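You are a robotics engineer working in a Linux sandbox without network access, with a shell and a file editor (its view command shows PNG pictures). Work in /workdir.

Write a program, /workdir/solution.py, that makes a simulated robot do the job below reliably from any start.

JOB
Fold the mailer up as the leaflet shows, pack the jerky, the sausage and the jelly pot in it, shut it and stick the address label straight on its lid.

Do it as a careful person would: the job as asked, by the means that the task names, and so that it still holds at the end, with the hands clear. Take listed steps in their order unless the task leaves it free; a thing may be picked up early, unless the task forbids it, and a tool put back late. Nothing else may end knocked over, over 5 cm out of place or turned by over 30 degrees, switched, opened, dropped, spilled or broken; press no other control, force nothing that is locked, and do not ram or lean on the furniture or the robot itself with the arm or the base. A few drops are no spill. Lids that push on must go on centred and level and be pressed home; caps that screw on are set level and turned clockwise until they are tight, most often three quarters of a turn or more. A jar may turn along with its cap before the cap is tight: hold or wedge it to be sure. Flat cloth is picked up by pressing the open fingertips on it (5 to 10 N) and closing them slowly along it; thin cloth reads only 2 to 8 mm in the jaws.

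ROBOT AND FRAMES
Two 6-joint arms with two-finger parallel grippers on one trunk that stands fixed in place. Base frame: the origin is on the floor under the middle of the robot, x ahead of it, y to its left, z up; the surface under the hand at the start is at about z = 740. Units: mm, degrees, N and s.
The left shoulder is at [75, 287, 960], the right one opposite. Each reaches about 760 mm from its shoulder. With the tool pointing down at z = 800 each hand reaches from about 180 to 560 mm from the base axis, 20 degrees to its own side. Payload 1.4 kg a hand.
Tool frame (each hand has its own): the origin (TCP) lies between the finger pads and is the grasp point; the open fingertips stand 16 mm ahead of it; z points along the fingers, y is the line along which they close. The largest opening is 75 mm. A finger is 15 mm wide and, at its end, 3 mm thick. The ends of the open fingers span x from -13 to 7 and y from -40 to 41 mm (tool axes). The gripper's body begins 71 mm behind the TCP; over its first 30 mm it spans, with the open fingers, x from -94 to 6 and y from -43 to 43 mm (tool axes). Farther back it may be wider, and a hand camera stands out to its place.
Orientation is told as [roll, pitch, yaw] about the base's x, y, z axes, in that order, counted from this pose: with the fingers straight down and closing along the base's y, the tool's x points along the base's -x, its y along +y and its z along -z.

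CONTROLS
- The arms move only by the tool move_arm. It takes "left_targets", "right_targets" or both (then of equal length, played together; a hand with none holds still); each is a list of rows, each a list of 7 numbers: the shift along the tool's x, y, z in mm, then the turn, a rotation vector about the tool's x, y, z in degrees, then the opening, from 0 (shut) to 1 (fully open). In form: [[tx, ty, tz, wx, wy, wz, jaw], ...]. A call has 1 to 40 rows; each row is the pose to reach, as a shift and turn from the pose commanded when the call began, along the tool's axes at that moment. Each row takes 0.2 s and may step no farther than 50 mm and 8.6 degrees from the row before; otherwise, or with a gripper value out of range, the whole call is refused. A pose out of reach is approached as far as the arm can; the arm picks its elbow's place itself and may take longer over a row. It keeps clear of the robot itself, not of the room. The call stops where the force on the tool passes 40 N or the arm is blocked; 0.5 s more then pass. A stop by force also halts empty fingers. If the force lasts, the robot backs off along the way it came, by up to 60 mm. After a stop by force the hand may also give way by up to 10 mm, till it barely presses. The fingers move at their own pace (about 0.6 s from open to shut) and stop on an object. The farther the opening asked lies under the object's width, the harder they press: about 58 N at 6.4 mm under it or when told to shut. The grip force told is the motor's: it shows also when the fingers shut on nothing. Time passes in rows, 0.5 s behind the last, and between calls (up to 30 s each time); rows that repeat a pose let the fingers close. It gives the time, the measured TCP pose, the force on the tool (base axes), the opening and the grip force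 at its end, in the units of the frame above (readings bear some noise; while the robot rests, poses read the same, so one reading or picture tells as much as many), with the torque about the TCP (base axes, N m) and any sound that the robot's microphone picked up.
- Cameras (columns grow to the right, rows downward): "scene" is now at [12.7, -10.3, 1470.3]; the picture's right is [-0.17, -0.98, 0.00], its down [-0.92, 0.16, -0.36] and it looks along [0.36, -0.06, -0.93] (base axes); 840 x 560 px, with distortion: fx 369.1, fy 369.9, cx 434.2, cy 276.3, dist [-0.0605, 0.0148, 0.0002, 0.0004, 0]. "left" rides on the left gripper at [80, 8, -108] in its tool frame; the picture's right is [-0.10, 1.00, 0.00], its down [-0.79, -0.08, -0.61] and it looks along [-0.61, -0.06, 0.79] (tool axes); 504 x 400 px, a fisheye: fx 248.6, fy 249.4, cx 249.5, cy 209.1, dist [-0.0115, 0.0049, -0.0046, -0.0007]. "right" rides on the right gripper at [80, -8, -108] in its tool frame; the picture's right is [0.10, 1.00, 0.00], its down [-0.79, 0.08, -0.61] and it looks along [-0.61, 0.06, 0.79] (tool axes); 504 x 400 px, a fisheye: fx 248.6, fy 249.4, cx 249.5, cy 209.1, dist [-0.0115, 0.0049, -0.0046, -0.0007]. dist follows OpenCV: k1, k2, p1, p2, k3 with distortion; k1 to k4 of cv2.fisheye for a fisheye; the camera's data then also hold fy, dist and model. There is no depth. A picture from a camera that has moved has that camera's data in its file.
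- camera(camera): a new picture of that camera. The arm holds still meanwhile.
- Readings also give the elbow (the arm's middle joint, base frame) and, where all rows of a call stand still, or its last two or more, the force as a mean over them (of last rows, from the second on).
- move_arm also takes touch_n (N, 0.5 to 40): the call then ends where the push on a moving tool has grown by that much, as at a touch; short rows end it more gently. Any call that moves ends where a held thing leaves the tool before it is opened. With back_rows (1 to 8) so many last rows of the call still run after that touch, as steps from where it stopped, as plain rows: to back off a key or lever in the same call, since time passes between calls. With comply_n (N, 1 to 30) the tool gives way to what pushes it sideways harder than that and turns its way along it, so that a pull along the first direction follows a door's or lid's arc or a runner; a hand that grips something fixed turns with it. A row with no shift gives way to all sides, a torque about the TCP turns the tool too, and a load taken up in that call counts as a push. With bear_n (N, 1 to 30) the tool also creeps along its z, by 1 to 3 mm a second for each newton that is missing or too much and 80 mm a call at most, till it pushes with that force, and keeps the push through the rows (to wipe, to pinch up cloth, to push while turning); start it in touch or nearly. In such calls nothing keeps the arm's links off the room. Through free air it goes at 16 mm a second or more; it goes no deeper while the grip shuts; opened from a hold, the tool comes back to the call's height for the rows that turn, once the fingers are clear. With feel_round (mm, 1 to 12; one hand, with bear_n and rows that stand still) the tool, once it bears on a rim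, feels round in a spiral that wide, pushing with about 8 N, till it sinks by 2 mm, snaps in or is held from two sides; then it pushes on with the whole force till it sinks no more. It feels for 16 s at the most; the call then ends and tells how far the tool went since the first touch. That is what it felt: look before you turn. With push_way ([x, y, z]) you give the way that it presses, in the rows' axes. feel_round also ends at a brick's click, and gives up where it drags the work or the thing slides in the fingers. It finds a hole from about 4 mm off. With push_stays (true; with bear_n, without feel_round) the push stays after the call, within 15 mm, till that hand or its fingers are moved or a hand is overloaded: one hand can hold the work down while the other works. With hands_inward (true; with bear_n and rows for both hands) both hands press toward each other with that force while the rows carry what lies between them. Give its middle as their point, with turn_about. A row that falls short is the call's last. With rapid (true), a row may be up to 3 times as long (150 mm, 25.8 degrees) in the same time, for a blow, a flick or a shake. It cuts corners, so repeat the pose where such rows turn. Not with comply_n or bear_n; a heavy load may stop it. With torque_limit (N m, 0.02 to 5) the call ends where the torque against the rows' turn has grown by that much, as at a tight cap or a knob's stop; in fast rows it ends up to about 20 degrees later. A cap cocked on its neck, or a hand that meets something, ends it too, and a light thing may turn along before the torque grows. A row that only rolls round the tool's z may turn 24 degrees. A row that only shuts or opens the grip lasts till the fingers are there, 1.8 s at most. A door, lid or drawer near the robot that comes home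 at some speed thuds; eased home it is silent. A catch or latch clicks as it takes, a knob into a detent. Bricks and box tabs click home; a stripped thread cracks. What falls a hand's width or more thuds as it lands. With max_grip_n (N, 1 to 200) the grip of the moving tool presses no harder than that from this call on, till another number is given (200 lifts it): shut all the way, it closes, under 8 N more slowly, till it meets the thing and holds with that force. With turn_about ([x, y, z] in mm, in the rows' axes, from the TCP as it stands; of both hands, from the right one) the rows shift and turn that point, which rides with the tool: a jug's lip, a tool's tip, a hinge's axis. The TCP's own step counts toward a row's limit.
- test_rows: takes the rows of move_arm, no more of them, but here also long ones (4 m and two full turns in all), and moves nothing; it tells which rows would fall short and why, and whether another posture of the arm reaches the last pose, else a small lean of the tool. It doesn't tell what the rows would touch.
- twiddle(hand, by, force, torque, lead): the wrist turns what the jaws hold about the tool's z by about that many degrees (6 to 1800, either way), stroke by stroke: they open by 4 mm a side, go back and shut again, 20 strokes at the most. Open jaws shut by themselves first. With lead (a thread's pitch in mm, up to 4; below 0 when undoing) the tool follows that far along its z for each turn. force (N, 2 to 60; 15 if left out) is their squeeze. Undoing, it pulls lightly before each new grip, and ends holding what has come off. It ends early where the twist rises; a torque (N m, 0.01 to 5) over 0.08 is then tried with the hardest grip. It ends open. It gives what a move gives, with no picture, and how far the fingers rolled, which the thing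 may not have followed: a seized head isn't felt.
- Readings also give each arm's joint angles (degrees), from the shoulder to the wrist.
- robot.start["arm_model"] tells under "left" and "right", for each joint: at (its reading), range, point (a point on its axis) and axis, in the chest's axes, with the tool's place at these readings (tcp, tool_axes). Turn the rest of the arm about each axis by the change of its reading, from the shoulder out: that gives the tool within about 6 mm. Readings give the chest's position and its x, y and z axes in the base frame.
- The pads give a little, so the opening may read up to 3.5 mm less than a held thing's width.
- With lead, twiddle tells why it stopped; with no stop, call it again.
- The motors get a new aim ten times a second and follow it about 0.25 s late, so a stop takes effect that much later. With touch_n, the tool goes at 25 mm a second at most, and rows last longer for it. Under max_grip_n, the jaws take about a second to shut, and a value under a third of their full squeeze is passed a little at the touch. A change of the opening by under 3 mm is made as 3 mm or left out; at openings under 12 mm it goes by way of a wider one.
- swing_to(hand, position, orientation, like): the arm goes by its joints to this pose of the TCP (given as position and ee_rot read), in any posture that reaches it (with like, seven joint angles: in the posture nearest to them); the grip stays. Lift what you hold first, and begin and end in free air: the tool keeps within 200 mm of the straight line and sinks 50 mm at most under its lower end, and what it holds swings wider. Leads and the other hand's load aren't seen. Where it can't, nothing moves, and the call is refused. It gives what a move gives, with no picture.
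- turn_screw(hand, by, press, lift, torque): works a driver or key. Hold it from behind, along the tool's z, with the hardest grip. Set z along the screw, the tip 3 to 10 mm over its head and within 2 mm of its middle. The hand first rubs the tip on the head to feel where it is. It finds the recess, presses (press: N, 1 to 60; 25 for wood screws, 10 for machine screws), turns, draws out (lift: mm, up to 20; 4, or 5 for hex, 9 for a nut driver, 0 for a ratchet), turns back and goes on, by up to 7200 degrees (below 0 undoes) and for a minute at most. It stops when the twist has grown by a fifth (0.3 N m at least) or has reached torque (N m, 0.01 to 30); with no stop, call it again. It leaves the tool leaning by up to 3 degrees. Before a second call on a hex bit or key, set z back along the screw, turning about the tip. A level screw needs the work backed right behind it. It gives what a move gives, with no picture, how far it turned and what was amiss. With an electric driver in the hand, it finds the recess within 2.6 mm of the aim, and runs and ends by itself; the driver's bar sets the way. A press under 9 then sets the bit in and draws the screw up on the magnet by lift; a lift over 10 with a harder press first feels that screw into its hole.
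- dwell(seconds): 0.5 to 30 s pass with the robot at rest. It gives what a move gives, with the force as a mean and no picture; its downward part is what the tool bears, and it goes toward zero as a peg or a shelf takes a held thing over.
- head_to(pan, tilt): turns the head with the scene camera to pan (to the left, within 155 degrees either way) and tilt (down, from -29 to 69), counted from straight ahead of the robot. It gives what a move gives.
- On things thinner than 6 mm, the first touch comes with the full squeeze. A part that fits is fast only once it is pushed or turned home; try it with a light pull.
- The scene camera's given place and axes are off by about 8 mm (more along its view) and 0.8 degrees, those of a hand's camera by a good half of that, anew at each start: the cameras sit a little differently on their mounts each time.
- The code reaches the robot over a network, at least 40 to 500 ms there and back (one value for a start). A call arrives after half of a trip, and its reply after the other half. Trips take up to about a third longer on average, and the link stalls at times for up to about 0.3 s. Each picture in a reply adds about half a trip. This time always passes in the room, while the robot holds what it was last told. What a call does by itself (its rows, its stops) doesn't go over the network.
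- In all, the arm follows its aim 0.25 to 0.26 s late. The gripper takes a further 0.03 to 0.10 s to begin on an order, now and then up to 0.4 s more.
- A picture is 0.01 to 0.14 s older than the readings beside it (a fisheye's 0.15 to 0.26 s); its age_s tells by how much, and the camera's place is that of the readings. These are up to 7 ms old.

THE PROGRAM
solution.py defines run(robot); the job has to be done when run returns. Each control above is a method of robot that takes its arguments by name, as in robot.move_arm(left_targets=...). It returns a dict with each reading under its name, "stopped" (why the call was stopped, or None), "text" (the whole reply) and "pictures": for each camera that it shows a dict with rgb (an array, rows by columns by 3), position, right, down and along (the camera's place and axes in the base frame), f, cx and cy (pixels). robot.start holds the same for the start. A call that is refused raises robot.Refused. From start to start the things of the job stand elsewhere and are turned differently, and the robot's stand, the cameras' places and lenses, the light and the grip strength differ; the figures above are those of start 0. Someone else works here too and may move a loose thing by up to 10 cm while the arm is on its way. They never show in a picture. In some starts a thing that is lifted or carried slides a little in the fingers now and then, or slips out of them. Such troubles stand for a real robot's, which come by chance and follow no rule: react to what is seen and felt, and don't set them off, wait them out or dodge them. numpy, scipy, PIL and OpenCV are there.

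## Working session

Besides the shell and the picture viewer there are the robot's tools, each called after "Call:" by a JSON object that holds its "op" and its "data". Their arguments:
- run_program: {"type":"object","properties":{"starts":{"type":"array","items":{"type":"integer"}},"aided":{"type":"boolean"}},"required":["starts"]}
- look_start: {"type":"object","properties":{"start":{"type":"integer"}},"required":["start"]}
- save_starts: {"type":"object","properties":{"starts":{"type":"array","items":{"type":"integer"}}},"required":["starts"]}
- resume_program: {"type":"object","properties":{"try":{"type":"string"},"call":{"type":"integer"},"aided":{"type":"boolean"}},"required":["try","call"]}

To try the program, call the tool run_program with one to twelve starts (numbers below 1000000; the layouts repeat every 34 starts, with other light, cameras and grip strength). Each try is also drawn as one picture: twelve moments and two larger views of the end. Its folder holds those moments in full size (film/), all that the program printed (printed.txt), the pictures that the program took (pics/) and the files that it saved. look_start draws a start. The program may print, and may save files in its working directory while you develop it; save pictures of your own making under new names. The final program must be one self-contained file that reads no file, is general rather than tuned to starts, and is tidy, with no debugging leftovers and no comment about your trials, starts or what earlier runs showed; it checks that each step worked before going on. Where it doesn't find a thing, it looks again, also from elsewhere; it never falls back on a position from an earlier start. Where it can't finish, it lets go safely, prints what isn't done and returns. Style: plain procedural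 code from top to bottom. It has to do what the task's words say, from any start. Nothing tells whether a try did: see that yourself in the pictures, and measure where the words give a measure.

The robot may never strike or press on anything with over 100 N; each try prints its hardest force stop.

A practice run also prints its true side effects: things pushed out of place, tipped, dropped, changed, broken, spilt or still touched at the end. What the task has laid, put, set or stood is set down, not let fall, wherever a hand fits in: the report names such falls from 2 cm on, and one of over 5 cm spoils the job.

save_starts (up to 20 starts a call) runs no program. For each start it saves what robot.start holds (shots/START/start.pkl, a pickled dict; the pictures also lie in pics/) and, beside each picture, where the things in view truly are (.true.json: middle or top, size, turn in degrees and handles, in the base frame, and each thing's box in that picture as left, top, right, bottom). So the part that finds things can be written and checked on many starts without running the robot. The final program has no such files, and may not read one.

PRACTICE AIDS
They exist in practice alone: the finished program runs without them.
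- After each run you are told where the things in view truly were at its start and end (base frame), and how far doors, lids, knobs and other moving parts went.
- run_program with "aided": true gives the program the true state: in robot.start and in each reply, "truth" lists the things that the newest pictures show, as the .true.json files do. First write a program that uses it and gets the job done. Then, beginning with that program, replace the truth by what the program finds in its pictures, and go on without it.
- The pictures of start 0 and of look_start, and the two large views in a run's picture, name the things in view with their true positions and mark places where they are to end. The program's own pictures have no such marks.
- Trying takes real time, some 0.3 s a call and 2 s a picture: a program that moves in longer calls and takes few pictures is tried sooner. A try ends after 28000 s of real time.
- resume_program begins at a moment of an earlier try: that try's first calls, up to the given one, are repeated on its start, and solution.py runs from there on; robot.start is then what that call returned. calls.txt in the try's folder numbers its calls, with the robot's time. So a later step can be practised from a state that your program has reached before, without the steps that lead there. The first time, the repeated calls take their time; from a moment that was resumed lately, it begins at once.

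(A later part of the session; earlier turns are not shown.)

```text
truly, at the end (base frame, mm): address label middle [484.0, -66.0, 810.0], turned -88.0 degrees; label feeder middle [413.0, -495.0, 777.0], turned -127.0 degrees; mailer right wall top middle [482.0, -138.0, 810.0], turned to 93.9 degrees (shut 90.0, open 0.0); mailer right outer wall middle [482.0, -142.0, 776.0], turned to 89.6 degrees (shut 90.0, open 0.0); mailer right inner wall middle [481.0, -134.0, 776.0], turned to 85.5 degrees (shut 90.0, open 0.0); mailer left wall top middle [475.0, 57.0, 810.0], turned to 94.7 degrees (shut 90.0, open 0.0); mailer left outer wall middle [475.0, 60.0, 776.0], turned to 89.6 degrees (shut 90.0, open 0.0); mailer front wall middle [417.0, -43.0, 776.0], turned to 89.4 degrees (shut 90.0, open 0.0); mailer left inner wall middle [475.0, 53.0, 776.0], turned to 84.7 degrees (shut 90.0, open 0.0); mailer lid middle [479.0, -41.0, 808.0], turned to 91.5 degrees (shut 90.0, open 0.0); mailer back wall middle [539.0, -39.0, 776.0], turned to 90.7 degrees (shut 90.0, open 0.0)
truly, parts that move: mailer right back ear turns from 90 (shut) to 0 (open) degrees: 0 at the start, -25.9 to 145.8 on the way, 89.5 at the end; mailer right outer wall turns from 90 (shut) to 0 (open) degrees: 0 at the start, 0 to 90.3 on the way, 89.6 at the end; mailer back wall turns from 90 (shut) to 0 (open) degrees: -0 at the start, -0 to 145.8 on the way, 90.7 at the end; mailer right wall top turns from 90 (shut) to 0 (open) degrees: 0 at the start, 0 to 99.1 on the way, 93.9 at the end; mailer right inner wall turns from 90 (shut) to 0 (open) degrees: 0 at the start, 0 to 106.6 on the way, 85.5 at the end; mailer right lid wing turns from 90 (shut) to 0 (open) degrees: 0 at the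 start, -0.1 to 115.9 on the way, 89.1 at the end; mailer right front ear turns from 90 (shut) to 0 (open) degrees: -0 at the start, -35.1 to 152.7 on the way, 89.5 at the end; mailer lid turns from 90 (shut) to 0 (open) degrees: -0 at the start, -55.2 to 91.5 on the way, 91.5 at the end
0@0 1@51 2@125 3@171 4@239 5@304 6@330 7@393 8@454 9@498 10@553 11@574 12@592 13@630 14@652 15@668 16@716 17@770 real 1969s

start 25: the program ran to its end; ended at 1348 s after 631 calls; force stops 1, the hardest at 45 N; side effects: none; picture: runs/109_start25/film.png
truly, at the start (base frame, mm): mailer middle [332.0, -70.0, 741.0], turned -97.0 degrees; jerky middle [567.0, 161.0, 750.0], turned -21.0 degrees; mailer inside top [336.0, -70.0, 743.0], turned -97.0 degrees; sausage middle [317.0, 194.0, 758.0], turned -168.0 degrees; jelly pot middle [538.0, 355.0, 759.0], turned 100.0 degrees; address label middle [381.0, -550.0, 815.0], turned -61.0 degrees; mailer left wall top middle [353.0, 102.0, 741.0], turned to 0.0 degrees (shut 90.0, open 0.0); mailer left inner wall middle [357.0, 139.0, 741.0], turned to 0.0 degrees (shut 90.0, open 0.0); mailer left outer wall middle [348.0, 65.0, 741.0], turned to 0.0 degrees (shut 90.0, open 0.0); mailer left front ear middle [253.0, 66.0, 741.0], turned to -0.0 degrees (shut 90.0, open 0.0); mailer right outer wall middle [316.0, -204.0, 741.0], turned to 0.0 degrees (shut 90.0, open 0.0); mailer front wall middle [237.0, -58.0, 741.0], turned to 0.0 degrees (shut 90.0, open 0.0); mailer right front ear middle [223.0, -183.0, 741.0], turned to -0.0 degrees (shut 90.0, open 0.0); mailer back wall middle [428.0, -81.0, 741.0], turned to -0.0 degrees (shut 90.0, open 0.0); mailer right wall top middle [311.0, -242.0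, 741.0], turned to 0.0 degrees (shut 90.0, open 0.0); mailer right back ear middle [411.0, -205.0, 741.0], turned to 0.0 degrees (shut 90.0, open 0.0)
truly, at the end (base frame, mm): mailer middle [399.0, -106.0, 741.0], turned -72.0 degrees; jerky middle [386.0, -116.0, 753.0], turned -73.0 degrees; sausage middle [434.0, -96.0, 761.0], turned 108.0 degrees; jelly pot middle [385.0, -109.0, 782.0], turned 127.0 degrees; address label middle [381.0, -550.0, 815.0], turned -61.0 degrees; mailer right outer wall middle [430.0, -202.0, 776.0], turned to 89.6 degrees (shut 90.0, open 0.0); mailer right inner wall middle [428.0, -196.0, 776.0], turned to 88.3 degrees (shut 90.0, open 0.0); mailer tuck flap middle [355.0, -121.0, 902.0], turned to 53.4 degrees (shut 90.0, open 0.0); mailer right wall top middle [429.0, -199.0, 810.0], turned to 91.1 degrees (shut 90.0, open 0.0); mailer back wall middle [457.0, -87.0, 776.0], turned to 91.1 degrees (shut 90.0, open 0.0); mailer lid middle [420.0, -99.0, 857.0], turned to 38.1 degrees (shut 90.0, open 0.0); mailer right lid wing middle [429.0, -192.0, 841.0], turned to 87.8 degrees (shut 90.0, open 0.0); mailer left lid wing middle [373.0, -20.0, 841.0], turned to 87.8 degrees (shut 90.0, open 0.0); mailer front wall middle [340.0, -125.0, 776.0], turned to 89.5 degrees (shut 90.0, open 0.0); mailer left wall top middle [369.0, -13.0, 811.0], turned to 90.0 degrees (shut 90.0, open 0.0); mailer left inner wall middle [370.0, -17.0, 777.0], turned to 89.4 degrees (shut 90.0, open 0.0)
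truly, parts that move: mailer left wall top turns from 90 (shut) to 0 (open) degrees: 0 at the start, 0 to 99.4 on the way, 90 at the end; mailer left inner wall turns from 90 (shut) to 0 (open) degrees: 0 at the start, 0 to 106.1 on the way, 89.4 at the end; mailer left outer wall turns from 90 (shut) to 0 (open) degrees: 0 at the start, -0.4 to 90.4 on the way, 89.6 at the end; mailer left front ear turns from 90 (shut) to 0 (open) degrees: -0 at the start, -24.5 to 154 on the way, 89.5 at the end; mailer right outer wall turns from 90 (shut) to 0 (open) degrees: 0 at the start, 0 to 90.4 on the way, 89.6 at the end; mailer front wall turns from 90 (shut) to 0 (open) degrees: 0 at the start, 0 to 145.3 on the way, 89.5 at the end; mailer right front ear turns from 90 (shut) to 0 (open) degrees: -0 at the start, -24.5 to 152.5 on the way, 89.5 at the end; mailer back wall turns from 90 (shut) to 0 (open) degrees: -0 at the start, -0 to 145.1 on the way, 91.1 at the end
0@0 1@51 2@87 3@125 4@187 5@251 6@277 7@339 8@396 9@439 10@495 11@516 12@547 13@565 14@586 15@606 FAILURE the left hand could not get there: out of reach real 1890s

start 0: the program ran to its end; ended at 1440 s after 730 calls; force stops 0; side effects: none; picture: runs/109_start0/film.png
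truly, at the start (base frame, mm): mailer middle [303.0, -115.0, 741.0], turned -83.0 degrees; jerky middle [406.0, 179.0, 750.0], turned -115.0 degrees; mailer inside top [307.0, -114.0, 743.0], turned -83.0 degrees; sausage middle [240.0, 272.0, 758.0], turned -91.0 degrees; jelly pot middle [378.0, 363.0, 759.0], turned 141.0 degrees; address label middle [210.0, -449.0, 815.0], turned -73.0 degrees; mailer left inner wall middle [277.0, 94.0, 741.0], turned to 0.0 degrees (shut 90.0, open 0.0); mailer right wall top middle [324.0, -287.0, 741.0], turned to -0.0 degrees (shut 90.0, open 0.0); mailer right inner wall middle [329.0, -324.0, 741.0], turned to -0.0 degrees (shut 90.0, open 0.0); mailer left wall top middle [282.0, 57.0, 741.0], turned to 0.0 degrees (shut 90.0, open 0.0); label feeder middle [249.0, -437.0, 777.0], turned -73.0 degrees; mailer right outer wall middle [320.0, -249.0, 741.0], turned to 0.0 degrees (shut 90.0, open 0.0); mailer left outer wall middle [286.0, 20.0, 741.0], turned to 0.0 degrees (shut 90.0, open 0.0); mailer right front ear middle [224.0, -251.0, 741.0], turned to 0.0 degrees (shut 90.0, open 0.0); mailer left front ear middle [194.0, -2.0, 741.0], turned to -0.0 degrees (shut 90.0, open 0.0); mailer right back ear middle [412.0, -227.0, 741.0], turned to 0.0 degrees (shut 90.0, open 0.0)
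truly, at the end (base frame, mm): address label middle [467.0, -54.0, 810.0], turned -88.0 degrees; label feeder middle [249.0, -437.0, 777.0], turned -73.0 degrees; mailer right wall top middle [472.0, -127.0, 810.0], turned to 94.1 degrees (shut 90.0, open 0.0); mailer right outer wall middle [472.0, -130.0, 776.0], turned to 89.6 degrees (shut 90.0, open 0.0); mailer right inner wall middle [472.0, -123.0, 776.0], turned to 85.3 degrees (shut 90.0, open 0.0); mailer left wall top middle [462.0, 69.0, 810.0], turned to 94.6 degrees (shut 90.0, open 0.0); mailer left outer wall middle [462.0, 72.0, 776.0], turned to 89.6 degrees (shut 90.0, open 0.0); mailer left inner wall middle [463.0, 65.0, 776.0], turned to 84.8 degrees (shut 90.0, open 0.0); mailer front wall middle [405.0, -32.0, 776.0], turned to 89.6 degrees (shut 90.0, open 0.0); mailer lid middle [468.0, -29.0, 808.0], turned to 91.5 degrees (shut 90.0, open 0.0); leaflet middle [743.0, 285.0, 873.0], turned -89.0 degrees; mailer back wall middle [528.0, -26.0, 776.0], turned to 90.7 degrees (shut 90.0, open 0.0)
truly, parts that move: mailer left inner wall turns from 90 (shut) to 0 (open) degrees: 0 at the start, 0 to 106.3 on the way, 84.8 at the end; mailer right wall top turns from 90 (shut) to 0 (open) degrees: -0 at the start, -0 to 98.9 on the way, 94.1 at the end; mailer right inner wall turns from 90 (shut) to 0 (open) degrees: -0 at the start, -0 to 107 on the way, 85.3 at the end; mailer left wall top turns from 90 (shut) to 0 (open) degrees: 0 at the start, 0 to 99.2 on the way, 94.6 at the end; mailer right outer wall turns from 90 (shut) to 0 (open) degrees: 0 at the start, 0 to 90.3 on the way, 89.6 at the end; mailer left outer wall turns from 90 (shut) to 0 (open) degrees: 0 at the start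, 0 to 90.3 on the way, 89.6 at the end; mailer right front ear turns from 90 (shut) to 0 (open) degrees: 0 at the start, -34 to 151.1 on the way, 89.5 at the end; mailer left front ear turns from 90 (shut) to 0 (open) degrees: -0 at the start, -34 to 148.5 on the way, 89.6 at the end
0@0 1@51 2@95 3@131 4@196 5@257 6@283 7@346 8@405 9@449 10@504 11@541 12@559 13@577 14@598 15@618 16@666 17@730 real 2021s

start 30: the program ran to its end; ended at 1817 s after 831 calls; force stops 1, the hardest at 40 N; side effects: none; picture: runs/109_start30/film.png
truly, at the start (base frame, mm): mailer middle [371.0, 23.0, 741.0], turned -133.0 degrees; jerky middle [276.0, 424.0, 750.0], turned -130.0 degrees; mailer inside top [374.0, 20.0, 743.0], turned -133.0 degrees; sausage middle [525.0, 344.0, 758.0], turned -144.0 degrees; jelly pot middle [234.0, 243.0, 759.0], turned -102.0 degrees; address label middle [241.0, -356.0, 815.0], turned -102.0 degrees; label feeder middle [281.0, -365.0, 777.0], turned -102.0 degrees; mailer left front ear middle [388.0, 179.0, 741.0], turned to -0.0 degrees (shut 90.0, open 0.0); mailer front wall middle [302.0, 88.0, 741.0], turned to 0.0 degrees (shut 90.0, open 0.0); mailer left outer wall middle [464.0, 122.0, 741.0], turned to 0.0 degrees (shut 90.0, open 0.0); mailer left wall top middle [490.0, 149.0, 741.0], turned to 0.0 degrees (shut 90.0, open 0.0); mailer left inner wall middle [515.0, 176.0, 741.0], turned to 0.0 degrees (shut 90.0, open 0.0); mailer right lid wing middle [432.0, -192.0, 741.0], turned to 0.0 degrees (shut 90.0, open 0.0); mailer right back ear middle [355.0, -133.0, 741.0], turned to 0.0 degrees (shut 90.0, open 0.0); mailer right front ear middle [217.0, -4.0, 741.0], turned to -0.0 degrees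 (shut 90.0, open 0.0); mailer right inner wall middle [228.0, -131.0, 741.0], turned to 0.0 degrees (shut 90.0, open 0.0)
truly, at the end (base frame, mm): mailer middle [712.0, -265.0, 741.0], turned 168.0 degrees; jerky middle [421.0, -288.0, 750.0], turned -165.0 degrees; mailer inside top [711.0, -269.0, 743.0], turned 168.0 degrees; sausage middle [398.0, -103.0, 758.0], turned 97.0 degrees; jelly pot middle [489.0, -252.0, 763.0], turned 110.0 degrees; address label middle [219.0, -470.0, 815.0], turned -101.0 degrees; label feeder middle [259.0, -478.0, 777.0], turned -101.0 degrees; mailer right lid wing middle [595.0, -296.0, 873.0], turned to -43.0 degrees (shut 90.0, open 0.0); mailer right wall top middle [616.0, -244.0, 811.0], turned to 86.5 degrees (shut 90.0, open 0.0); mailer right outer wall middle [613.0, -244.0, 776.0], turned to 89.6 degrees (shut 90.0, open 0.0); mailer tuck flap middle [711.0, -270.0, 951.0], turned to -0.5 degrees (shut 90.0, open 0.0); mailer lid middle [704.0, -302.0, 866.0], turned to 20.4 degrees (shut 90.0, open 0.0); mailer back wall middle [699.0, -324.0, 776.0], turned to 91.0 degrees (shut 90.0, open 0.0); leaflet middle [750.0, 281.0, 873.0], turned -85.0 degrees; mailer front wall middle [725.0, -205.0, 776.0], turned to 90.5 degrees (shut 90.0, open 0.0)
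truly, parts that move: mailer left front ear turns from 90 (shut) to 0 (open) degrees: -0 at the start, -20 to 155.4 on the way, 89.5 at the end; mailer front wall turns from 90 (shut) to 0 (open) degrees: 0 at the start, 0 to 143.7 on the way, 90.5 at the end; mailer left outer wall turns from 90 (shut) to 0 (open) degrees: 0 at the start, 0 to 90.3 on the way, 89.6 at the end; mailer left wall top turns from 90 (shut) to 0 (open) degrees: 0 at the start, 0 to 99.3 on the way, 92 at the end; mailer left inner wall turns from 90 (shut) to 0 (open) degrees: 0 at the start, 0 to 107.7 on the way, 87.4 at the end; mailer right lid wing turns from 90 (shut) to 0 (open) degrees: 0 at the start, -78.5 to 8.7 on the way, -43 at the end; mailer right back ear turns from 90 (shut) to 0 (open) degrees: 0 at the start, -17.4 to 149.2 on the way, 89.5 at the end; mailer right front ear turns from 90 (shut) to 0 (open) degrees: -0 at the start, -20 to 151 on the way, 89.5 at the end
0@0 1@51 2@81 3@135 4@195 5@261 6@287 7@349 8@472 9@558 10@618 11@641 12@659 13@677 14@699 15@715 16@756 FAILURE the label could not be brought to the lid real 2410s

start 2: the program ran to its end; ended at 1532 s after 726 calls; force stops 0; side effects: none; picture: runs/109_start2/film.png
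truly, at the start (base frame, mm): mailer middle [318.0, -42.0, 741.0], turned -124.0 degrees; jerky middle [579.0, 72.0, 750.0], turned -138.0 degrees; mailer inside top [321.0, -44.0, 743.0], turned -124.0 degrees; sausage middle [290.0, 355.0, 758.0], turned 121.0 degrees; jelly pot middle [540.0, 296.0, 759.0], turned 165.0 degrees; address label middle [388.0, -403.0, 815.0], turned -105.0 degrees; mailer right outer wall middle [243.0, -155.0, 741.0], turned to 0.0 degrees (shut 90.0, open 0.0); mailer right back ear middle [327.0, -199.0, 741.0], turned to 0.0 degrees (shut 90.0, open 0.0); mailer back wall middle [398.0, -95.0, 741.0], turned to -0.0 degrees (shut 90.0, open 0.0); mailer right wall top middle [222.0, -187.0, 741.0], turned to 0.0 degrees (shut 90.0, open 0.0); mailer left front ear middle [308.0, 114.0, 741.0], turned to -0.0 degrees (shut 90.0, open 0.0); mailer right front ear middle [169.0, -94.0, 741.0], turned to -0.0 degrees (shut 90.0, open 0.0); mailer front wall middle [238.0, 11.0, 741.0], turned to 0.0 degrees (shut 90.0, open 0.0); mailer right inner wall middle [201.0, -218.0, 741.0], turned to 0.0 degrees (shut 90.0, open 0.0); mailer left outer wall middle [393.0, 71.0, 741.0], turned to 0.0 degrees (shut 90.0, open 0.0); mailer left wall top middle [414.0, 102.0, 741.0], turned to 0.0 degrees (shut 90.0, open 0.0)
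truly, at the end (base frame, mm): address label middle [481.0, -43.0, 810.0], turned -87.0 degrees; label feeder middle [428.0, -413.0, 777.0], turned -105.0 degrees; mailer right wall top middle [478.0, -117.0, 810.0], turned to 94.0 degrees (shut 90.0, open 0.0); mailer right outer wall middle [478.0, -120.0, 776.0], turned to 89.6 degrees (shut 90.0, open 0.0); mailer right inner wall middle [478.0, -113.0, 776.0], turned to 85.4 degrees (shut 90.0, open 0.0); mailer left wall top middle [468.0, 79.0, 810.0], turned to 94.7 degrees (shut 90.0, open 0.0); mailer left outer wall middle [468.0, 82.0, 776.0], turned to 89.6 degrees (shut 90.0, open 0.0); mailer left inner wall middle [468.0, 75.0, 776.0], turned to 84.7 degrees (shut 90.0, open 0.0); mailer front wall middle [411.0, -22.0, 776.0], turned to 89.5 degrees (shut 90.0, open 0.0); mailer lid middle [474.0, -19.0, 808.0], turned to 91.5 degrees (shut 90.0, open 0.0); mailer back wall middle [534.0, -16.0, 776.0], turned to 90.7 degrees (shut 90.0, open 0.0)
truly, parts that move: mailer right outer wall turns from 90 (shut) to 0 (open) degrees: 0 at the start, 0 to 90.4 on the way, 89.6 at the end; mailer right back ear turns from 90 (shut) to 0 (open) degrees: 0 at the start, -27.9 to 144 on the way, 89.5 at the end; mailer back wall turns from 90 (shut) to 0 (open) degrees: -0 at the start, -0 to 146.7 on the way, 90.7 at the end; mailer right wall top turns from 90 (shut) to 0 (open) degrees: 0 at the start, 0 to 99.2 on the way, 94 at the end; mailer left front ear turns from 90 (shut) to 0 (open) degrees: -0 at the start, -31.7 to 151.8 on the way, 89.5 at the end; mailer right front ear turns from 90 (shut) to 0 (open) degrees: -0 at the start, -31.7 to 151.8 on the way, 89.5 at the end; mailer front wall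 turns from 90 (shut) to 0 (open) degrees: 0 at the start, 0 to 147.9 on the way, 89.5 at the end; mailer right inner wall turns from 90 (shut) to 0 (open) degrees: 0 at the start, 0 to 106.7 on the way, 85.4 at the end
0@0 1@51 2@107 3@155 4@215 5@275 6@301 7@365 8@419 9@476 10@530 11@551 12@572 13@590 14@611 15@627 16@676 17@726 real 2155s

start 3: the program ran to its end; ended at 1021 s after 617 calls; force stops 2, the hardest at 46 N; side effects: parcel box is still touched; picture: runs/109_start3/film.png
truly, at the start (base frame, mm): mailer middle [406.0, -239.0, 741.0], turned -20.0 degrees; jerky middle [511.0, 150.0, 750.0], turned 166.0 degrees; mailer inside top [408.0, -235.0, 743.0], turned -20.0 degrees; sausage middle [257.0, 82.0, 758.0], turned 158.0 degrees; jelly pot middle [482.0, 385.0, 759.0], turned 62.0 degrees; address label middle [361.0, -466.0, 815.0], turned -121.0 degrees; mailer left outer wall middle [279.0, -193.0, 741.0], turned to 0.0 degrees (shut 90.0, open 0.0); mailer left front ear middle [257.0, -286.0, 741.0], turned to -0.0 degrees (shut 90.0, open 0.0); mailer left wall top middle [243.0, -180.0, 741.0], turned to 0.0 degrees (shut 90.0, open 0.0); mailer front wall middle [374.0, -329.0, 741.0], turned to 0.0 degrees (shut 90.0, open 0.0); mailer left back ear middle [321.0, -108.0, 741.0], turned to 0.0 degrees (shut 90.0, open 0.0); mailer left inner wall middle [208.0, -168.0, 741.0], turned to 0.0 degrees (shut 90.0, open 0.0); mailer back wall middle [439.0, -149.0, 741.0], turned to -0.0 degrees (shut 90.0, open 0.0); mailer left lid wing middle [363.0, -20.0, 741.0], turned to 0.0 degrees (shut 90.0, open 0.0); mailer right outer wall middle [534.0, -285.0, 741.0], turned to 0.0 degrees (shut 90.0, open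 0.0); mailer right front ear middle [492.0, -371.0, 741.0], turned to -0.0 degrees (shut 90.0, open 0.0)
truly, at the end (base frame, mm): mailer middle [385.0, -30.0, 741.0], turned -90.0 degrees; jerky middle [564.0, 355.0, 750.0], turned 75.0 degrees; mailer inside top [389.0, -30.0, 743.0], turned -90.0 degrees; sausage middle [293.0, 390.0, 758.0], turned -97.0 degrees; jelly pot middle [493.0, 453.0, 759.0], turned 60.0 degrees; address label middle [361.0, -466.0, 815.0], turned -121.0 degrees; mailer right inner wall middle [385.0, -124.0, 776.0], turned to 85.6 degrees (shut 90.0, open 0.0); mailer right front ear middle [351.0, -127.0, 775.0], turned to 89.5 degrees (shut 90.0, open 0.0); mailer right outer wall middle [385.0, -131.0, 776.0], turned to 89.6 degrees (shut 90.0, open 0.0); mailer front wall middle [324.0, -29.0, 776.0], turned to 89.6 degrees (shut 90.0, open 0.0); mailer right wall top middle [385.0, -127.0, 810.0], turned to 93.8 degrees (shut 90.0, open 0.0); mailer back wall middle [448.0, -30.0, 776.0], turned to 88.2 degrees (shut 90.0, open 0.0); mailer left front ear middle [352.0, 67.0, 775.0], turned to 91.3 degrees (shut 90.0, open 0.0); mailer left inner wall middle [386.0, 181.0, 743.0], turned to 0.8 degrees (shut 90.0, open 0.0); mailer left wall top middle [386.0, 144.0, 742.0], turned to 0.8 degrees (shut 90.0, open 0.0); mailer left lid wing middle [455.0, 85.0, 871.0], turned to 0.1 degrees (shut 90.0, open 0.0)
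truly, parts that move: mailer left outer wall turns from 90 (shut) to 0 (open) degrees: 0 at the start, -0.5 to 0.4 on the way, 0.3 at the end; mailer left front ear turns from 90 (shut) to 0 (open) degrees: -0 at the start, -28.8 to 153.6 on the way, 91.3 at the end; mailer left wall top turns from 90 (shut) to 0 (open) degrees: 0 at the start, 0 to 0.8 on the way, 0.8 at the end; mailer front wall turns from 90 (shut) to 0 (open) degrees: 0 at the start, -0.4 to 147.3 on the way, 89.6 at the end; mailer left back ear turns from 90 (shut) to 0 (open) degrees: 0 at the start, -25.9 to 144.8 on the way, 85.9 at the end; mailer left inner wall turns from 90 (shut) to 0 (open) degrees: 0 at the start, 0 to 0.8 on the way, 0.8 at the end; mailer back wall turns from 90 (shut) to 0 (open) degrees: -0 at the start, -0 to 145.8 on the way, 88.2 at the end; mailer left lid wing turns from 90 (shut) to 0 (open) degrees: 0 at the start, 0 to 0.1 on the way, 0.1 at the end
0@0 1@51 2@105 3@190 4@252 5@312 6@338 7@401 8@512 FAILURE the left ears could not be folded in real 1522s

start 7: the program ran to its end; ended at 1174 s after 629 calls; force stops 1, the hardest at 40 N; side effects: none; picture: runs/109_start7/film.png
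truly, at the start (base frame, mm): mailer middle [341.0, -93.0, 741.0], turned -146.0 degrees; jerky middle [254.0, 141.0, 750.0], turned 149.0 degrees; mailer inside top [343.0, -96.0, 743.0], turned -146.0 degrees; sausage middle [542.0, 278.0, 758.0], turned -123.0 degrees; jelly pot middle [378.0, 250.0, 759.0], turned 4.0 degrees; address label middle [339.0, -471.0, 815.0], turned -78.0 degrees; mailer right outer wall middle [229.0, -169.0, 741.0], turned to -0.0 degrees (shut 90.0, open 0.0); mailer back wall middle [395.0, -172.0, 741.0], turned to -0.0 degrees (shut 90.0, open 0.0); mailer right back ear middle [291.0, -241.0, 741.0], turned to 0.0 degrees (shut 90.0, open 0.0); mailer right wall top middle [198.0, -190.0, 741.0], turned to 0.0 degrees (shut 90.0, open 0.0); mailer front wall middle [287.0, -14.0, 741.0], turned to 0.0 degrees (shut 90.0, open 0.0); mailer right front ear middle [184.0, -85.0, 741.0], turned to -0.0 degrees (shut 90.0, open 0.0); mailer right inner wall middle [167.0, -211.0, 741.0], turned to 0.0 degrees (shut 90.0, open 0.0); mailer lid middle [448.0, -250.0, 741.0], turned to -0.0 degrees (shut 90.0, open 0.0); mailer right lid wing middle [353.0, -315.0, 741.0], turned to 0.0 degrees (shut 90.0, open 0.0); mailer left outer wall middle [453.0, -16.0, 741.0], turned to 0.0 degrees (shut 90.0, open 0.0)
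truly, at the end (base frame, mm): mailer middle [765.0, -503.0, 741.0], turned 150.0 degrees; jerky middle [410.0, -333.0, 750.0], turned -77.0 degrees; mailer inside top [763.0, -506.0, 743.0], turned 150.0 degrees; sausage middle [413.0, -153.0, 758.0], turned 88.0 degrees; jelly pot middle [549.0, -303.0, 759.0], turned 170.0 degrees; address label middle [339.0, -471.0, 815.0], turned -78.0 degrees; label feeder middle [379.0, -463.0, 777.0], turned -78.0 degrees; mailer right wall top middle [681.0, -454.0, 811.0], turned to 85.5 degrees (shut 90.0, open 0.0); mailer right outer wall middle [678.0, -452.0, 776.0], turned to 89.6 degrees (shut 90.0, open 0.0); mailer right lid wing middle [633.0, -500.0, 871.0], turned to 0.3 degrees (shut 90.0, open 0.0); mailer front wall middle [796.0, -450.0, 776.0], turned to 90.7 degrees (shut 90.0, open 0.0); mailer lid middle [733.0, -558.0, 870.0], turned to -3.5 degrees (shut 90.0, open 0.0); mailer tuck flap middle [730.0, -562.0, 961.0], turned to -0.3 degrees (shut 90.0, open 0.0); mailer back wall middle [734.0, -556.0, 776.0], turned to 90.5 degrees (shut 90.0, open 0.0); mailer left wall top middle [849.0, -552.0, 810.0], turned to 90.4 degrees (shut 90.0, open 0.0); mailer left inner wall middle [846.0, -550.0, 776.0], turned to 89.0 degrees (shut 90.0, open 0.0)
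truly, parts that move: mailer right outer wall turns from 90 (shut) to 0 (open) degrees: -0 at the start, -0 to 90.3 on the way, 89.6 at the end; mailer back wall turns from 90 (shut) to 0 (open) degrees: -0 at the start, -0 to 142.2 on the way, 90.5 at the end; mailer right back ear turns from 90 (shut) to 0 (open) degrees: 0 at the start, -14.9 to 142.5 on the way, 89.5 at the end; mailer right wall top turns from 90 (shut) to 0 (open) degrees: 0 at the start, 0 to 85.9 on the way, 85.5 at the end; mailer front wall turns from 90 (shut) to 0 (open) degrees: 0 at the start, 0 to 145.9 on the way, 90.7 at the end; mailer right front ear turns from 90 (shut) to 0 (open) degrees: -0 at the start, -26.3 to 154.4 on the way, 89.5 at the end; mailer right inner wall turns from 90 (shut) to 0 (open) degrees: 0 at the start, 0 to 110.5 on the way, 93.8 at the end; mailer lid turns from 90 (shut) to 0 (open) degrees: -0 at the start, -50.3 to 11 on the way, -3.5 at the end
0@0 1@51 2@94 3@157 4@219 5@282 6@308 7@370 8@428 9@501 10@560 11@581 12@601 13@619 FAILURE move_arm was refused: row 27 steps farther than a row can; nothing moved real 1723s

start 12: the program ran to its end; ended at 1251 s after 648 calls; force stops 0; side effects: none; picture: runs/109_start12/film.png
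truly, at the start (base frame, mm): mailer middle [392.0, -57.0, 741.0], turned -109.0 degrees; jerky middle [659.0, 124.0, 750.0], turned -161.0 degrees; mailer inside top [396.0, -59.0, 743.0], turned -109.0 degrees; sausage middle [517.0, 198.0, 758.0], turned 127.0 degrees; jelly pot middle [395.0, 390.0, 759.0], turned -150.0 degrees; address label middle [561.0, -358.0, 815.0], turned -128.0 degrees; mailer right front ear middle [262.0, -145.0, 741.0], turned to -0.0 degrees (shut 90.0, open 0.0); mailer right outer wall middle [348.0, -186.0, 741.0], turned to 0.0 degrees (shut 90.0, open 0.0); mailer right wall top middle [335.0, -221.0, 741.0], turned to 0.0 degrees (shut 90.0, open 0.0); mailer left front ear middle [343.0, 92.0, 741.0], turned to -0.0 degrees (shut 90.0, open 0.0); mailer front wall middle [302.0, -26.0, 741.0], turned to 0.0 degrees (shut 90.0, open 0.0); mailer right inner wall middle [323.0, -257.0, 741.0], turned to 0.0 degrees (shut 90.0, open 0.0); mailer left inner wall middle [461.0, 142.0, 741.0], turned to 0.0 degrees (shut 90.0, open 0.0); mailer left wall top middle [449.0, 106.0, 741.0], turned to 0.0 degrees (shut 90.0, open 0.0); mailer left outer wall middle [436.0, 71.0, 741.0], turned to 0.0 degrees (shut 90.0, open 0.0); mailer right back ear middle [441.0, -207.0, 741.0], turned to 0.0 degrees (shut 90.0, open 0.0)
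truly, at the end (base frame, mm): mailer middle [395.0, -113.0, 741.0], turned -73.0 degrees; jerky middle [382.0, -119.0, 753.0], turned 107.0 degrees; sausage middle [428.0, -93.0, 761.0], turned 109.0 degrees; jelly pot middle [382.0, -121.0, 782.0], turned -139.0 degrees; address label middle [561.0, -358.0, 815.0], turned -128.0 degrees; mailer right outer wall middle [426.0, -209.0, 776.0], turned to 89.6 degrees (shut 90.0, open 0.0); mailer right inner wall middle [423.0, -203.0, 776.0], turned to 85.9 degrees (shut 90.0, open 0.0); mailer tuck flap middle [356.0, -125.0, 905.0], turned to 57.4 degrees (shut 90.0, open 0.0); mailer right wall top middle [425.0, -206.0, 810.0], turned to 93.5 degrees (shut 90.0, open 0.0); mailer back wall middle [453.0, -95.0, 776.0], turned to 91.1 degrees (shut 90.0, open 0.0); mailer lid middle [419.0, -106.0, 859.0], turned to 35.2 degrees (shut 90.0, open 0.0); mailer right lid wing middle [426.0, -198.0, 844.0], turned to 87.2 degrees (shut 90.0, open 0.0); mailer left lid wing middle [372.0, -25.0, 844.0], turned to 87.3 degrees (shut 90.0, open 0.0); mailer front wall middle [336.0, -131.0, 776.0], turned to 89.5 degrees (shut 90.0, open 0.0); mailer left wall top middle [366.0, -20.0, 811.0], turned to 90.3 degrees (shut 90.0, open 0.0); mailer left inner wall middle [367.0, -23.0, 776.0], turned to 89.1 degrees (shut 90.0, open 0.0)
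truly, parts that move: mailer right front ear turns from 90 (shut) to 0 (open) degrees: -0 at the start, -25 to 151.9 on the way, 89.6 at the end; mailer right outer wall turns from 90 (shut) to 0 (open) degrees: 0 at the start, 0 to 90.3 on the way, 89.6 at the end; mailer right wall top turns from 90 (shut) to 0 (open) degrees: 0 at the start, 0 to 98.4 on the way, 93.5 at the end; mailer left front ear turns from 90 (shut) to 0 (open) degrees: -0 at the start, -25 to 150.8 on the way, 89.5 at the end; mailer front wall turns from 90 (shut) to 0 (open) degrees: 0 at the start, 0 to 145.5 on the way, 89.5 at the end; mailer right inner wall turns from 90 (shut) to 0 (open) degrees: 0 at the start, 0 to 109.6 on the way, 85.9 at the end; mailer left inner wall turns from 90 (shut) to 0 (open) degrees: 0 at the start, 0 to 107.6 on the way, 89.1 at the end; mailer left wall top turns from 90 (shut) to 0 (open) degrees: 0 at the start, 0 to 99.3 on the way, 90.3 at the end
0@0 1@51 2@94 3@139 4@200 5@260 6@286 7@348 8@409 9@465 10@529 11@550 12@568 13@586 14@607 15@623 FAILURE the left hand could not get there: out of reach real 1807s

start 19: the program ran to its end; ended at 995 s after 514 calls; force stops 1, the hardest at 40 N; side effects: parcel box is still touched; picture: runs/109_start19/film.png
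truly, at the start (base frame, mm): mailer middle [299.0, -160.0, 741.0], turned -83.0 degrees; jerky middle [367.0, 378.0, 750.0], turned -77.0 degrees; mailer inside top [303.0, -160.0, 743.0], turned -83.0 degrees; sausage middle [497.0, 127.0, 758.0], turned 16.0 degrees; jelly pot middle [233.0, 139.0, 759.0], turned -4.0 degrees; address label middle [449.0, -499.0, 815.0], turned -66.0 degrees; mailer back wall middle [394.0, -149.0, 741.0], turned to -0.0 degrees (shut 90.0, open 0.0); mailer right outer wall middle [314.0, -295.0, 741.0], turned to 0.0 degrees (shut 90.0, open 0.0); mailer right back ear middle [407.0, -274.0, 741.0], turned to 0.0 degrees (shut 90.0, open 0.0); mailer right wall top middle [319.0, -333.0, 741.0], turned to 0.0 degrees (shut 90.0, open 0.0); mailer front wall middle [203.0, -171.0, 741.0], turned to 0.0 degrees (shut 90.0, open 0.0); mailer right front ear middle [219.0, -296.0, 741.0], turned to -0.0 degrees (shut 90.0, open 0.0); mailer left inner wall middle [274.0, 49.0, 741.0], turned to 0.0 degrees (shut 90.0, open 0.0); mailer right inner wall middle [323.0, -370.0, 741.0], turned to 0.0 degrees (shut 90.0, open 0.0); mailer left wall top middle [279.0, 12.0, 741.0], turned to 0.0 degrees (shut 90.0, open 0.0); mailer lid middle [488.0, -138.0, 741.0], turned to -0.0 degrees (shut 90.0, open 0.0)
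truly, at the end (base frame, mm): mailer middle [390.0, -25.0, 741.0], turned -89.0 degrees; jerky middle [578.0, 338.0, 750.0], turned 179.0 degrees; mailer inside top [394.0, -25.0, 743.0], turned -89.0 degrees; sausage middle [262.0, 408.0, 758.0], turned 91.0 degrees; jelly pot middle [547.0, 431.0, 759.0], turned -94.0 degrees; address label middle [449.0, -499.0, 815.0], turned -66.0 degrees; mailer right inner wall middle [391.0, -118.0, 776.0], turned to 85.8 degrees (shut 90.0, open 0.0); mailer right front ear middle [357.0, -123.0, 775.0], turned to 89.5 degrees (shut 90.0, open 0.0); mailer right outer wall middle [391.0, -126.0, 776.0], turned to 89.6 degrees (shut 90.0, open 0.0); mailer front wall middle [328.0, -25.0, 776.0], turned to 89.7 degrees (shut 90.0, open 0.0); mailer right wall top middle [391.0, -122.0, 810.0], turned to 93.6 degrees (shut 90.0, open 0.0); mailer back wall middle [453.0, -24.0, 776.0], turned to 88.2 degrees (shut 90.0, open 0.0); mailer left front ear middle [355.0, 72.0, 775.0], turned to 91.5 degrees (shut 90.0, open 0.0); mailer left inner wall middle [388.0, 186.0, 744.0], turned to 0.9 degrees (shut 90.0, open 0.0); mailer left wall top middle [388.0, 149.0, 742.0], turned to 1.0 degrees (shut 90.0, open 0.0); mailer left lid wing middle [459.0, 91.0, 870.0], turned to 0.1 degrees (shut 90.0, open 0.0)
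truly, parts that move: mailer back wall turns from 90 (shut) to 0 (open) degrees: -0 at the start, -0 to 145.4 on the way, 88.2 at the end; mailer right outer wall turns from 90 (shut) to 0 (open) degrees: 0 at the start, 0 to 90.3 on the way, 89.6 at the end; mailer right back ear turns from 90 (shut) to 0 (open) degrees: 0 at the start, -24.8 to 146.5 on the way, 89.5 at the end; mailer right wall top turns from 90 (shut) to 0 (open) degrees: 0 at the start, -0.1 to 98.9 on the way, 93.6 at the end; mailer front wall turns from 90 (shut) to 0 (open) degrees: 0 at the start, 0 to 146.1 on the way, 89.7 at the end; mailer right front ear turns from 90 (shut) to 0 (open) degrees: -0 at the start, -26.8 to 148.2 on the way, 89.5 at the end; mailer left inner wall turns from 90 (shut) to 0 (open) degrees: 0 at the start, 0 to 1 on the way, 0.9 at the end; mailer right inner wall turns from 90 (shut) to 0 (open) degrees: 0 at the start, 0 to 111.8 on the way, 85.8 at the end
0@0 1@51 2@100 3@147 4@208 5@273 6@299 7@361 8@420 FAILURE the left ears could not be folded in real 1472s
```

```bash
cd /workdir; for s in 3 19; do echo "##### $s"; sed -n '/== 8 /,$p' runs/109_start$s/log.txt | cut -c1-190; done
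```

```text
##### 3
== 8 folding in the left ears call 512 t849 real 1258
  515 carry_to:1390 M394,-22,1 y-88 t0 F=89 r[ -1 -63 39]g2
  516 carry_to:1391 M386,-30,1 y-90 t0 r[ 2 -73 39]g2
  525 LOOK look_at_wall:1309 d0.017 1.0s err 2.3,-1.3,0.1 rt=90/94 ri=90/86
  533 fold_ear:1432 lfe=-10 l[-140 -72  14]g0
  534 fold_ear:1432 lfe=4 l[-142 -62  15]g0
  535 fold_ear:1432 lfe=19 l[-140 -53  13]g0
  536 fold_ear:1432 lfe=33 l[-139 -41  13]g0
  537 fold_ear:1432 lfe=54 l[-128 -27  15]g0
  538 fold_ear:1432 lfe=72 l[-115 -18  18]g0
  539 fold_ear:1432 lfe=85 l[-104 -17  17]g0
  540 fold_ear:1432 lfe=96 l[-95 -18 16]g0
  541 fold_ear:1432 lfe=109 l[-86 -19 15]g0
  542 fold_ear:1432 lfe=128 l[-74 -22 16]g0
  543 fold_ear:1432 lfe=151 l[-62 -33 17]g0
  544 fold_ear:1432 lfe=153 l[-62 -34 17]g0
  546 fold_ear:1434 lfe=91 l[-129 -31  13]g0
  550 fold_ear:1432 lbe=-8 l[-131  79  9]g0
  551 fold_ear:1432 lbe=-4 l[-135  76  16]g0
  552 fold_ear:1432 lbe=12 l[-138  65  15]g0
  553 fold_ear:1432 lbe=26 l[-137  53  15]g0
  554 fold_ear:1432 lbe=41 l[-135  39  13]g0
  555 fold_ear:1432 lbe=54 l[-127  32  17]g0
  556 fold_ear:1432 lbe=73 l[-114  22  15]g0
  557 fold_ear:1432 lbe=84 l[-105  21  15]g0
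  558 fold_ear:1432 lbe=99 l[-93 23 18]g0
  559 fold_ear:1432 lbe=114 l[-82 27 26]g0
  560 fold_ear:1432 lbe=124 l[-76 30 23]g0
  561 fold_ear:1432 lbe=141 l[-69 38 24]g0
  562 fold_ear:1432 lbe=144 l[-68 40 26]g0
  564 fold_ear:1434 lbe=86 l[-126  32  16]g0
  568 LOOK fold_ears:1570 d0.020 0.8s err 3.1,-1.1,0.2 lfe=53/91 lbe=85/86 rt=90/94 ri=90/86
  575 fold_ear:1432 lfe=102 l[-91 -19 14]g0
  576 fold_ear:1432 lfe=114 l[-83 -18 16]g0
  577 fold_ear:1432 lfe=132 l[-73 -25 16]g0
  578 fold_ear:1432 lfe=151 l[-63 -34 14]g0
  581 fold_ear:1434 lfe=91 l[-128 -30  15]g0
  585 LOOK fold_ears:1570 d0.021 0.7s err 2.6,-0.6,0.1 lfe=75/91 rt=90/94 ri=90/86
  590 fold_ear:1432 lfe=94 l[-97 -18 16]g0
  591 fold_ear:1432 lfe=104 l[-89 -19 16]g0
  592 fold_ear:1432 lfe=124 l[-77 -23 16]g0
  593 fold_ear:1432 lfe=138 l[-69 -28 16]g0
  594 fold_ear:1432 lfe=150 l[-64 -34 16]g0
  595 fold_ear:1432 lfe=151 l[-63 -34 16]g0
  597 fold_ear:1434 lfe=91 l[-129 -31  16]g0
  601 LOOK fold_ears:1570 d0.021 0.7s err 2.8,-0.3,0.1 lfe=75/91 rt=90/94 ri=90/86
  606 fold_ear:1432 lfe=93 l[-98 -18 16]g0
  607 fold_ear:1432 lfe=104 l[-89 -20 14]g0
  608 fold_ear:1432 lfe=123 l[-78 -23 16]g0
  609 fold_ear:1432 lfe=139 lbe=88 l[-67 -28 17]g0
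  610 fold_ear:1432 lfe=150 lbe=86 l[-63 -33 17]g0
  613 fold_ear:1434 lfe=91 l[-129 -31  15]g0
  617 LOOK fold_ears:1570 d0.021 0.8s err 2.9,-0.3,0.1 lfe=88/91 rt=90/94 ri=90/86
FAILURE the left ears could not be folded in
##### 19
== 8 folding in the left ears call 420 t817 real 1191
  429 fold_ear:1432 lfe=5 l[-142 -62  15]g0
  430 fold_ear:1432 F=90 lfe=20 l[-139 -52  15]g0
  431 fold_ear:1432 lfe=34 l[-139 -39  11]g0
  432 fold_ear:1432 lfe=52 l[-128 -29  16]g0
  433 fold_ear:1432 lfe=73 l[-115 -16  20]g0
  434 fold_ear:1432 lfe=86 l[-103 -17  17]g0
  435 fold_ear:1432 lfe=99 l[-93 -19 16]g0
  436 fold_ear:1432 lfe=110 l[-86 -19 16]g0
  437 fold_ear:1432 lfe=128 l[-75 -23 17]g0
  438 fold_ear:1432 lfe=152 l[-62 -33 17]g0
  439 fold_ear:1432 lfe=154 l[-62 -34 16]g0
  441 fold_ear:1434 lfe=92 l[-130 -30  14]g0
  445 fold_ear:1432 lbe=-8 l[-131  79  8]g0
  446 fold_ear:1432 lbe=-2 l[-134  75  13]g0
  447 fold_ear:1432 B=88 lbe=14 l[-139  64  15]g0
  448 fold_ear:1432 lbe=28 l[-136  53  15]g0
  449 fold_ear:1432 lbe=43 l[-134  39  14]g0
  450 fold_ear:1432 lbe=55 l[-126  31  17]g0
  451 fold_ear:1432 lbe=71 l[-116  24  14]g0
  452 fold_ear:1432 lbe=85 l[-104  23  15]g0
  453 fold_ear:1432 lbe=98 l[-94 21 18]g0
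  454 fold_ear:1432 lbe=114 l[-83 28 26]g0
  455 fold_ear:1432 lbe=125 l[-76 31 22]g0
  456 fold_ear:1432 lbe=145 l[-67 39 25]g0
  459 fold_ear:1434 lbe=86 l[-126  33  17]g0
  463 LOOK fold_ears:1570 d0.011 0.8s err 1.7,-1.3,-0.5 lfe=52/92 lbe=86/86 rt=90/94 ri=90/86
  470 fold_ear:1432 lfe=99 l[-93 -19 16]g0
  471 fold_ear:1432 lfe=114 l[-84 -21 15]g0
  472 fold_ear:1432 lfe=131 l[-74 -25 16]g0
  473 fold_ear:1432 lfe=148 l[-64 -32 16]g0
  474 fold_ear:1432 lfe=150 l[-63 -33 16]g0
  476 fold_ear:1434 lfe=92 l[-129 -30  15]g0
  480 LOOK fold_ears:1570 d0.018 0.9s err 1.2,-0.9,-0.6 lfe=47/92 rt=90/94 ri=90/86
  487 fold_ear:1432 lfe=98 l[-95 -18 16]g0
  488 fold_ear:1432 lfe=107 l[-88 -18 15]g0
  489 fold_ear:1432 lfe=124 l[-78 -23 16]g0
  490 fold_ear:1432 lfe=150 l[-62 -32 15]g0
  493 fold_ear:1434 lfe=92 l[-128 -31  14]g0
  497 LOOK fold_ears:1570 d0.016 0.7s err 1.1,-0.8,-0.7 lfe=49/92 rt=90/94 ri=90/86
  504 fold_ear:1432 lfe=97 l[-94 -18 16]g0
  505 fold_ear:1432 lfe=109 l[-85 -19 16]g0
  506 fold_ear:1432 lfe=127 l[-75 -24 15]g0
  507 fold_ear:1432 lfe=149 l[-64 -33 16]g0
  510 fold_ear:1434 lfe=92 l[-128 -30  14]g0
  514 LOOK fold_ears:1570 d0.018 0.8s err 0.9,-0.8,-0.7 lfe=45/92 rt=90/94 ri=90/86
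FAILURE the left ears could not be folded in
```

```bash
cd /workdir; for s in 7 9; do echo "##### $s"; sed -n '/== 10 /,$p' runs/109_start$s/log.txt | cut -c1-190; done
```

```text
##### 7
== 10 packing the sausage call 560 t1006 real 1529
  563 find sausage left 0.74 err [ 3. -6.] -2
  567 pick:1022 sausa467,477,57 y161 t1 l[-502 324  49]g36
  568 put_in:1623 M330,-157,0 y-32 t0 lw=2 sausa240,33,134 y114 t2 l[-188 -63 129]g36
  569 put_in:1626 M434,-301,0 y-25 t0 B=91 lid=-2 sausa382,-136,107 y111 t19 l[25 1 99]g36
  570 put_in:1629 M438,-304,1 y-25 t0 lid=4 sausa384,-154,101 y110 t22 l[41 -6 92]g36
  571 put_in:1631 M447,-330,0 y-24 t0 lid=-3 sausa386,-160,19 y106 t60 l[-12  5 14]g47
  572 push_sausage:1612 sausa394,-158,18 y106 t36 l[ 0 -27 26]g0
  573 push_sausage:1613 sausa413,-153,18 y88 t36 l[-1 22 22]g0
  581 LOOK pack:1653 d0.000 0.8s err -7.7,-7.4,-0.9 B=88/91 rt=90/86 ri=90/94
== 11 packing the jerky call 581 t1049 real 1582
  584 find jerky left 0.76 err [ 1. -6.] -0
  588 pick:1022 jerky289,363,55 y-91 t0 l[-427 568  52]g52
  589 put_in:1623 M398,-306,13 y20 t12 lid=11 lw=5 jerky250,-303,127 y176 t49 l[-193 -54 128]g52
  590 put_in:1626 M580,-354,0 y23 t0 F=91 lid=-1 lw=21 jerky433,-332,57 y-112 t97 l[-9 -7 53]g52
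  591 put_in:1629 M583,-355,0 y24 t0 jerky444,-344,57 y-104 t104 l[ 4 -16 51]g52
  592 put_in:1631 jerky422,-336,38 y-92 t142 l[ 4 -16 52]g61
  593 put_in:1634 jerky414,-338,40 y-80 t140 l[-5 -8 72]g61
  594 put_in:1635 jerky410,-333,10 y-77 t180 l[-112 -52 121]g61 left hand out of reach, approached as far as the arm can:row 8 (row 8: the arm would meet the other arm; short by 16.0 mm and 
  601 LOOK pack:1653 d0.000 0.7s err -6.2,-9.6,-0.7 lw=-1/21 rt=90/86 ri=90/94
== 12 packing the jelly pot call 601 t1093 real 1636
  604 find jelly pot left 0.96 err [1. 1.] -0
  608 pick:1022 jelly327,477,62 y34 t1 l[106 871 58]g46
  609 put_in:1623 M585,-364,0 y29 t0 jelly385,-390,125 y151 t81 l[-193  46 128]g46
  610 put_in:1626 M591,-371,0 y32 t0 jelly529,-297,83 y130 t78 l[-23 72 83]g46
  611 put_in:1629 jelly529,-293,56 y168 t75 l[-22 76 57]g46
  612 put_in:1631 M594,-375,0 y32 t0 jelly546,-302,19 y174 t0 l[-22 76 58]g55
  613 put_in:1634 jelly549,-303,19 y170 t0 l[-22 71 84]g55
  619 LOOK pack:1653 d0.002 0.1s err -5.8,-9.7,-0.5 lid=2/-1 lw=-1/21 rt=90/86 ri=90/94
== 13 folding in the wings of the lid call 619 t1132 real 1678
  621 crease_wings:1705  r[-84 176 192]g75 STOP stopped in row 28 (right hand): the force on the tool passed its limit at 40 N (the readings are from aft
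  622 crease_wings:1705  l[-40 106 99]g75 STOP stopped in row 17 (left hand): the arm was blocked (hand on the other arm); the commanded pose is now the
  625 crease_wings:1706 M585,-383,0 y32 t0 lid=1 l[-124  86 156]g75 r[135 48 167]g75
  626 crease_wings:1707 M593,-399,1 y36 t0 lid=-6 l[-127  89 146]g9 r[131 64 160]g8
  627 crease_wings:1709 M765,-503,0 y150 t0 lid=-4 l[-126  89 147]g0 r[124 67 140]g0
FAILURE move_arm was refused: row 27 steps farther than a row can; nothing moved
##### 9
== 10 packing the sausage call 506 t857 real 1371
  509 find sausage left 0.73 err [-3. -4.] -0
  513 pick:1022 sausa413,596,55 y-28 t1 l[-577 310  48]g36
  514 put_in:1623 M354,-117,0 y-28 t0 sausa249,83,132 y-63 t2 l[-191 -61 125]g36
  515 put_in:1626 M428,-181,1 y-29 t0 B=91 lid=35 tf=1 lw=15 lt=94 li=85 sausa336,-54,64 y-87 t65 addre511,-263,75 y-119 t0 l[-29 -44 95]g38
  516 put_in:1629 M457,-186,1 y-32 t0 lid=39 lw=13 sausa361,-55,64 y-63 t62 addre535,-273,75 y-122 t0 l[ -4 -17 80]g40
  517 put_in:1631 lid=41 lw=11 sausa367,-54,64 y-55 t60 l[ -1 -14 77]g49
  518 push_sausage:1612 lid=46 lw=7 sausa348,-55,66 y-70 t66 l[-10 -33 82]g22
  519 push_sausage:1613 lid=44 sausa350,-53,66 y-63 t66 l[-13 -24 82]g22
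  521 put_in:1634 lw=4 sausa363,-48,66 y-62 t67 l[-11 -13 86]g22
  522 put_in:1635 M426,-207,1 y-14 t0 lid=18 sausa244,89,109 y-64 t66 l[-189 -62 127]g20
  523 pack:1651 sausa245,30,13 y-65 t117 l[-190 -62 128]g75
  524 pack:1652 sausa247,31,12 y-65 t107 l[-386 152 221]g75
  527 LOOK pack:1653 d0.173 0.7s err -8.3,-5.7,-0.9 B=88/91 lid=-1/18 lw=-1/4 lt=90/95 li=90/85
== 11 packing the jerky call 527 t899 real 1440
  531 drag_nearer:994 jerky284,390,10 y90 t0 l[-295 569  8]g55
  535 find jerky left 0.77 err [-6.4 -6.1] -1
  538 find jerky left 0.79 err [-5.4 -8.1] -1
  542 pick:1022 jerky282,388,56 y89 t0 l[-289 537  53]g52
  543 put_in:1623 M398,-256,1 y16 t0 jerky224,-215,122 y-11 t16 l[-193 -58 128]g52
  544 put_in:1626 M404,-317,0 y49 t0 lid=29 tf=-10 jerky405,-233,105 y11 t60 l[-11 -28 103]g52
  545 put_in:1629 jerky398,-230,91 y11 t60 l[-14 -28 83]g52
  546 put_in:1631 M406,-322,0 y52 t0 tf=-12 jerky377,-228,54 y-5 t72 l[-13 -30 82]g60
  547 put_in:1634 lid=26 tf=-2 jerky377,-228,54 y-2 t73 l[-16 -28 87]g60
  553 LOOK pack:1653 d0.263 0.7s err -37.2,-57.9,-134.0 B=88/91 lid=-2/26 lw=-1/4 lt=90/94 li=90/85
== 12 packing the jelly pot call 553 t951 real 1512
  556 find jelly pot left 0.91 [303. 541.] -5.0
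  566 put_in:1635  l[ -2 -27 107]g55 left hand out of reach, approached as far as the arm can:row 3 (row 3: the arm would meet the other arm; short by 18.0 mm and 1.0 degrees)
  573 LOOK pack:1653 d0.229 0.7s err 163.1,103.1,-99.1 B=88/91 lid=-2/26 lw=-1/4 lt=90/94 li=90/85
== 13 folding in the wings of the lid call 573 t989 real 1573
  594 LOOK look_at_lid:1683 d0.000 7.0s err 154.6,156.1,-37.9 B=88/91 lid=24/26 lw=6/4 lt=90/94 li=90/85 rw=-1/1
  596 crease_wings:1705  r[-36 -84 181]g75 right hand out of reach, approached as far as the arm can:row 23 (row 23: the arm would meet the other arm; short by 15.0 mm and 5.0 degrees)
  598 crease_wings:1705  r[-34 -84 187]g75 right hand out of reach, approached as far as the arm can:row 2 (row 2: the arm would meet the other arm; short by 12.0 mm and 0.0 degrees)
  600 crease_wings:1705  r[-34 -84 187]g75 right hand out of reach, approached as far as the arm can:row 2 (row 2: the arm would meet the other arm; short by 16.0 mm and 5.0 degrees)
  602 crease_wings:1705  r[-34 -83 197]g75 right hand out of reach, approached as far as the arm can:row 2 (row 2: the arm would meet the other arm; short by 8.0 mm and 0.0 degrees)
FAILURE the right hand could not get there: out of reach
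```

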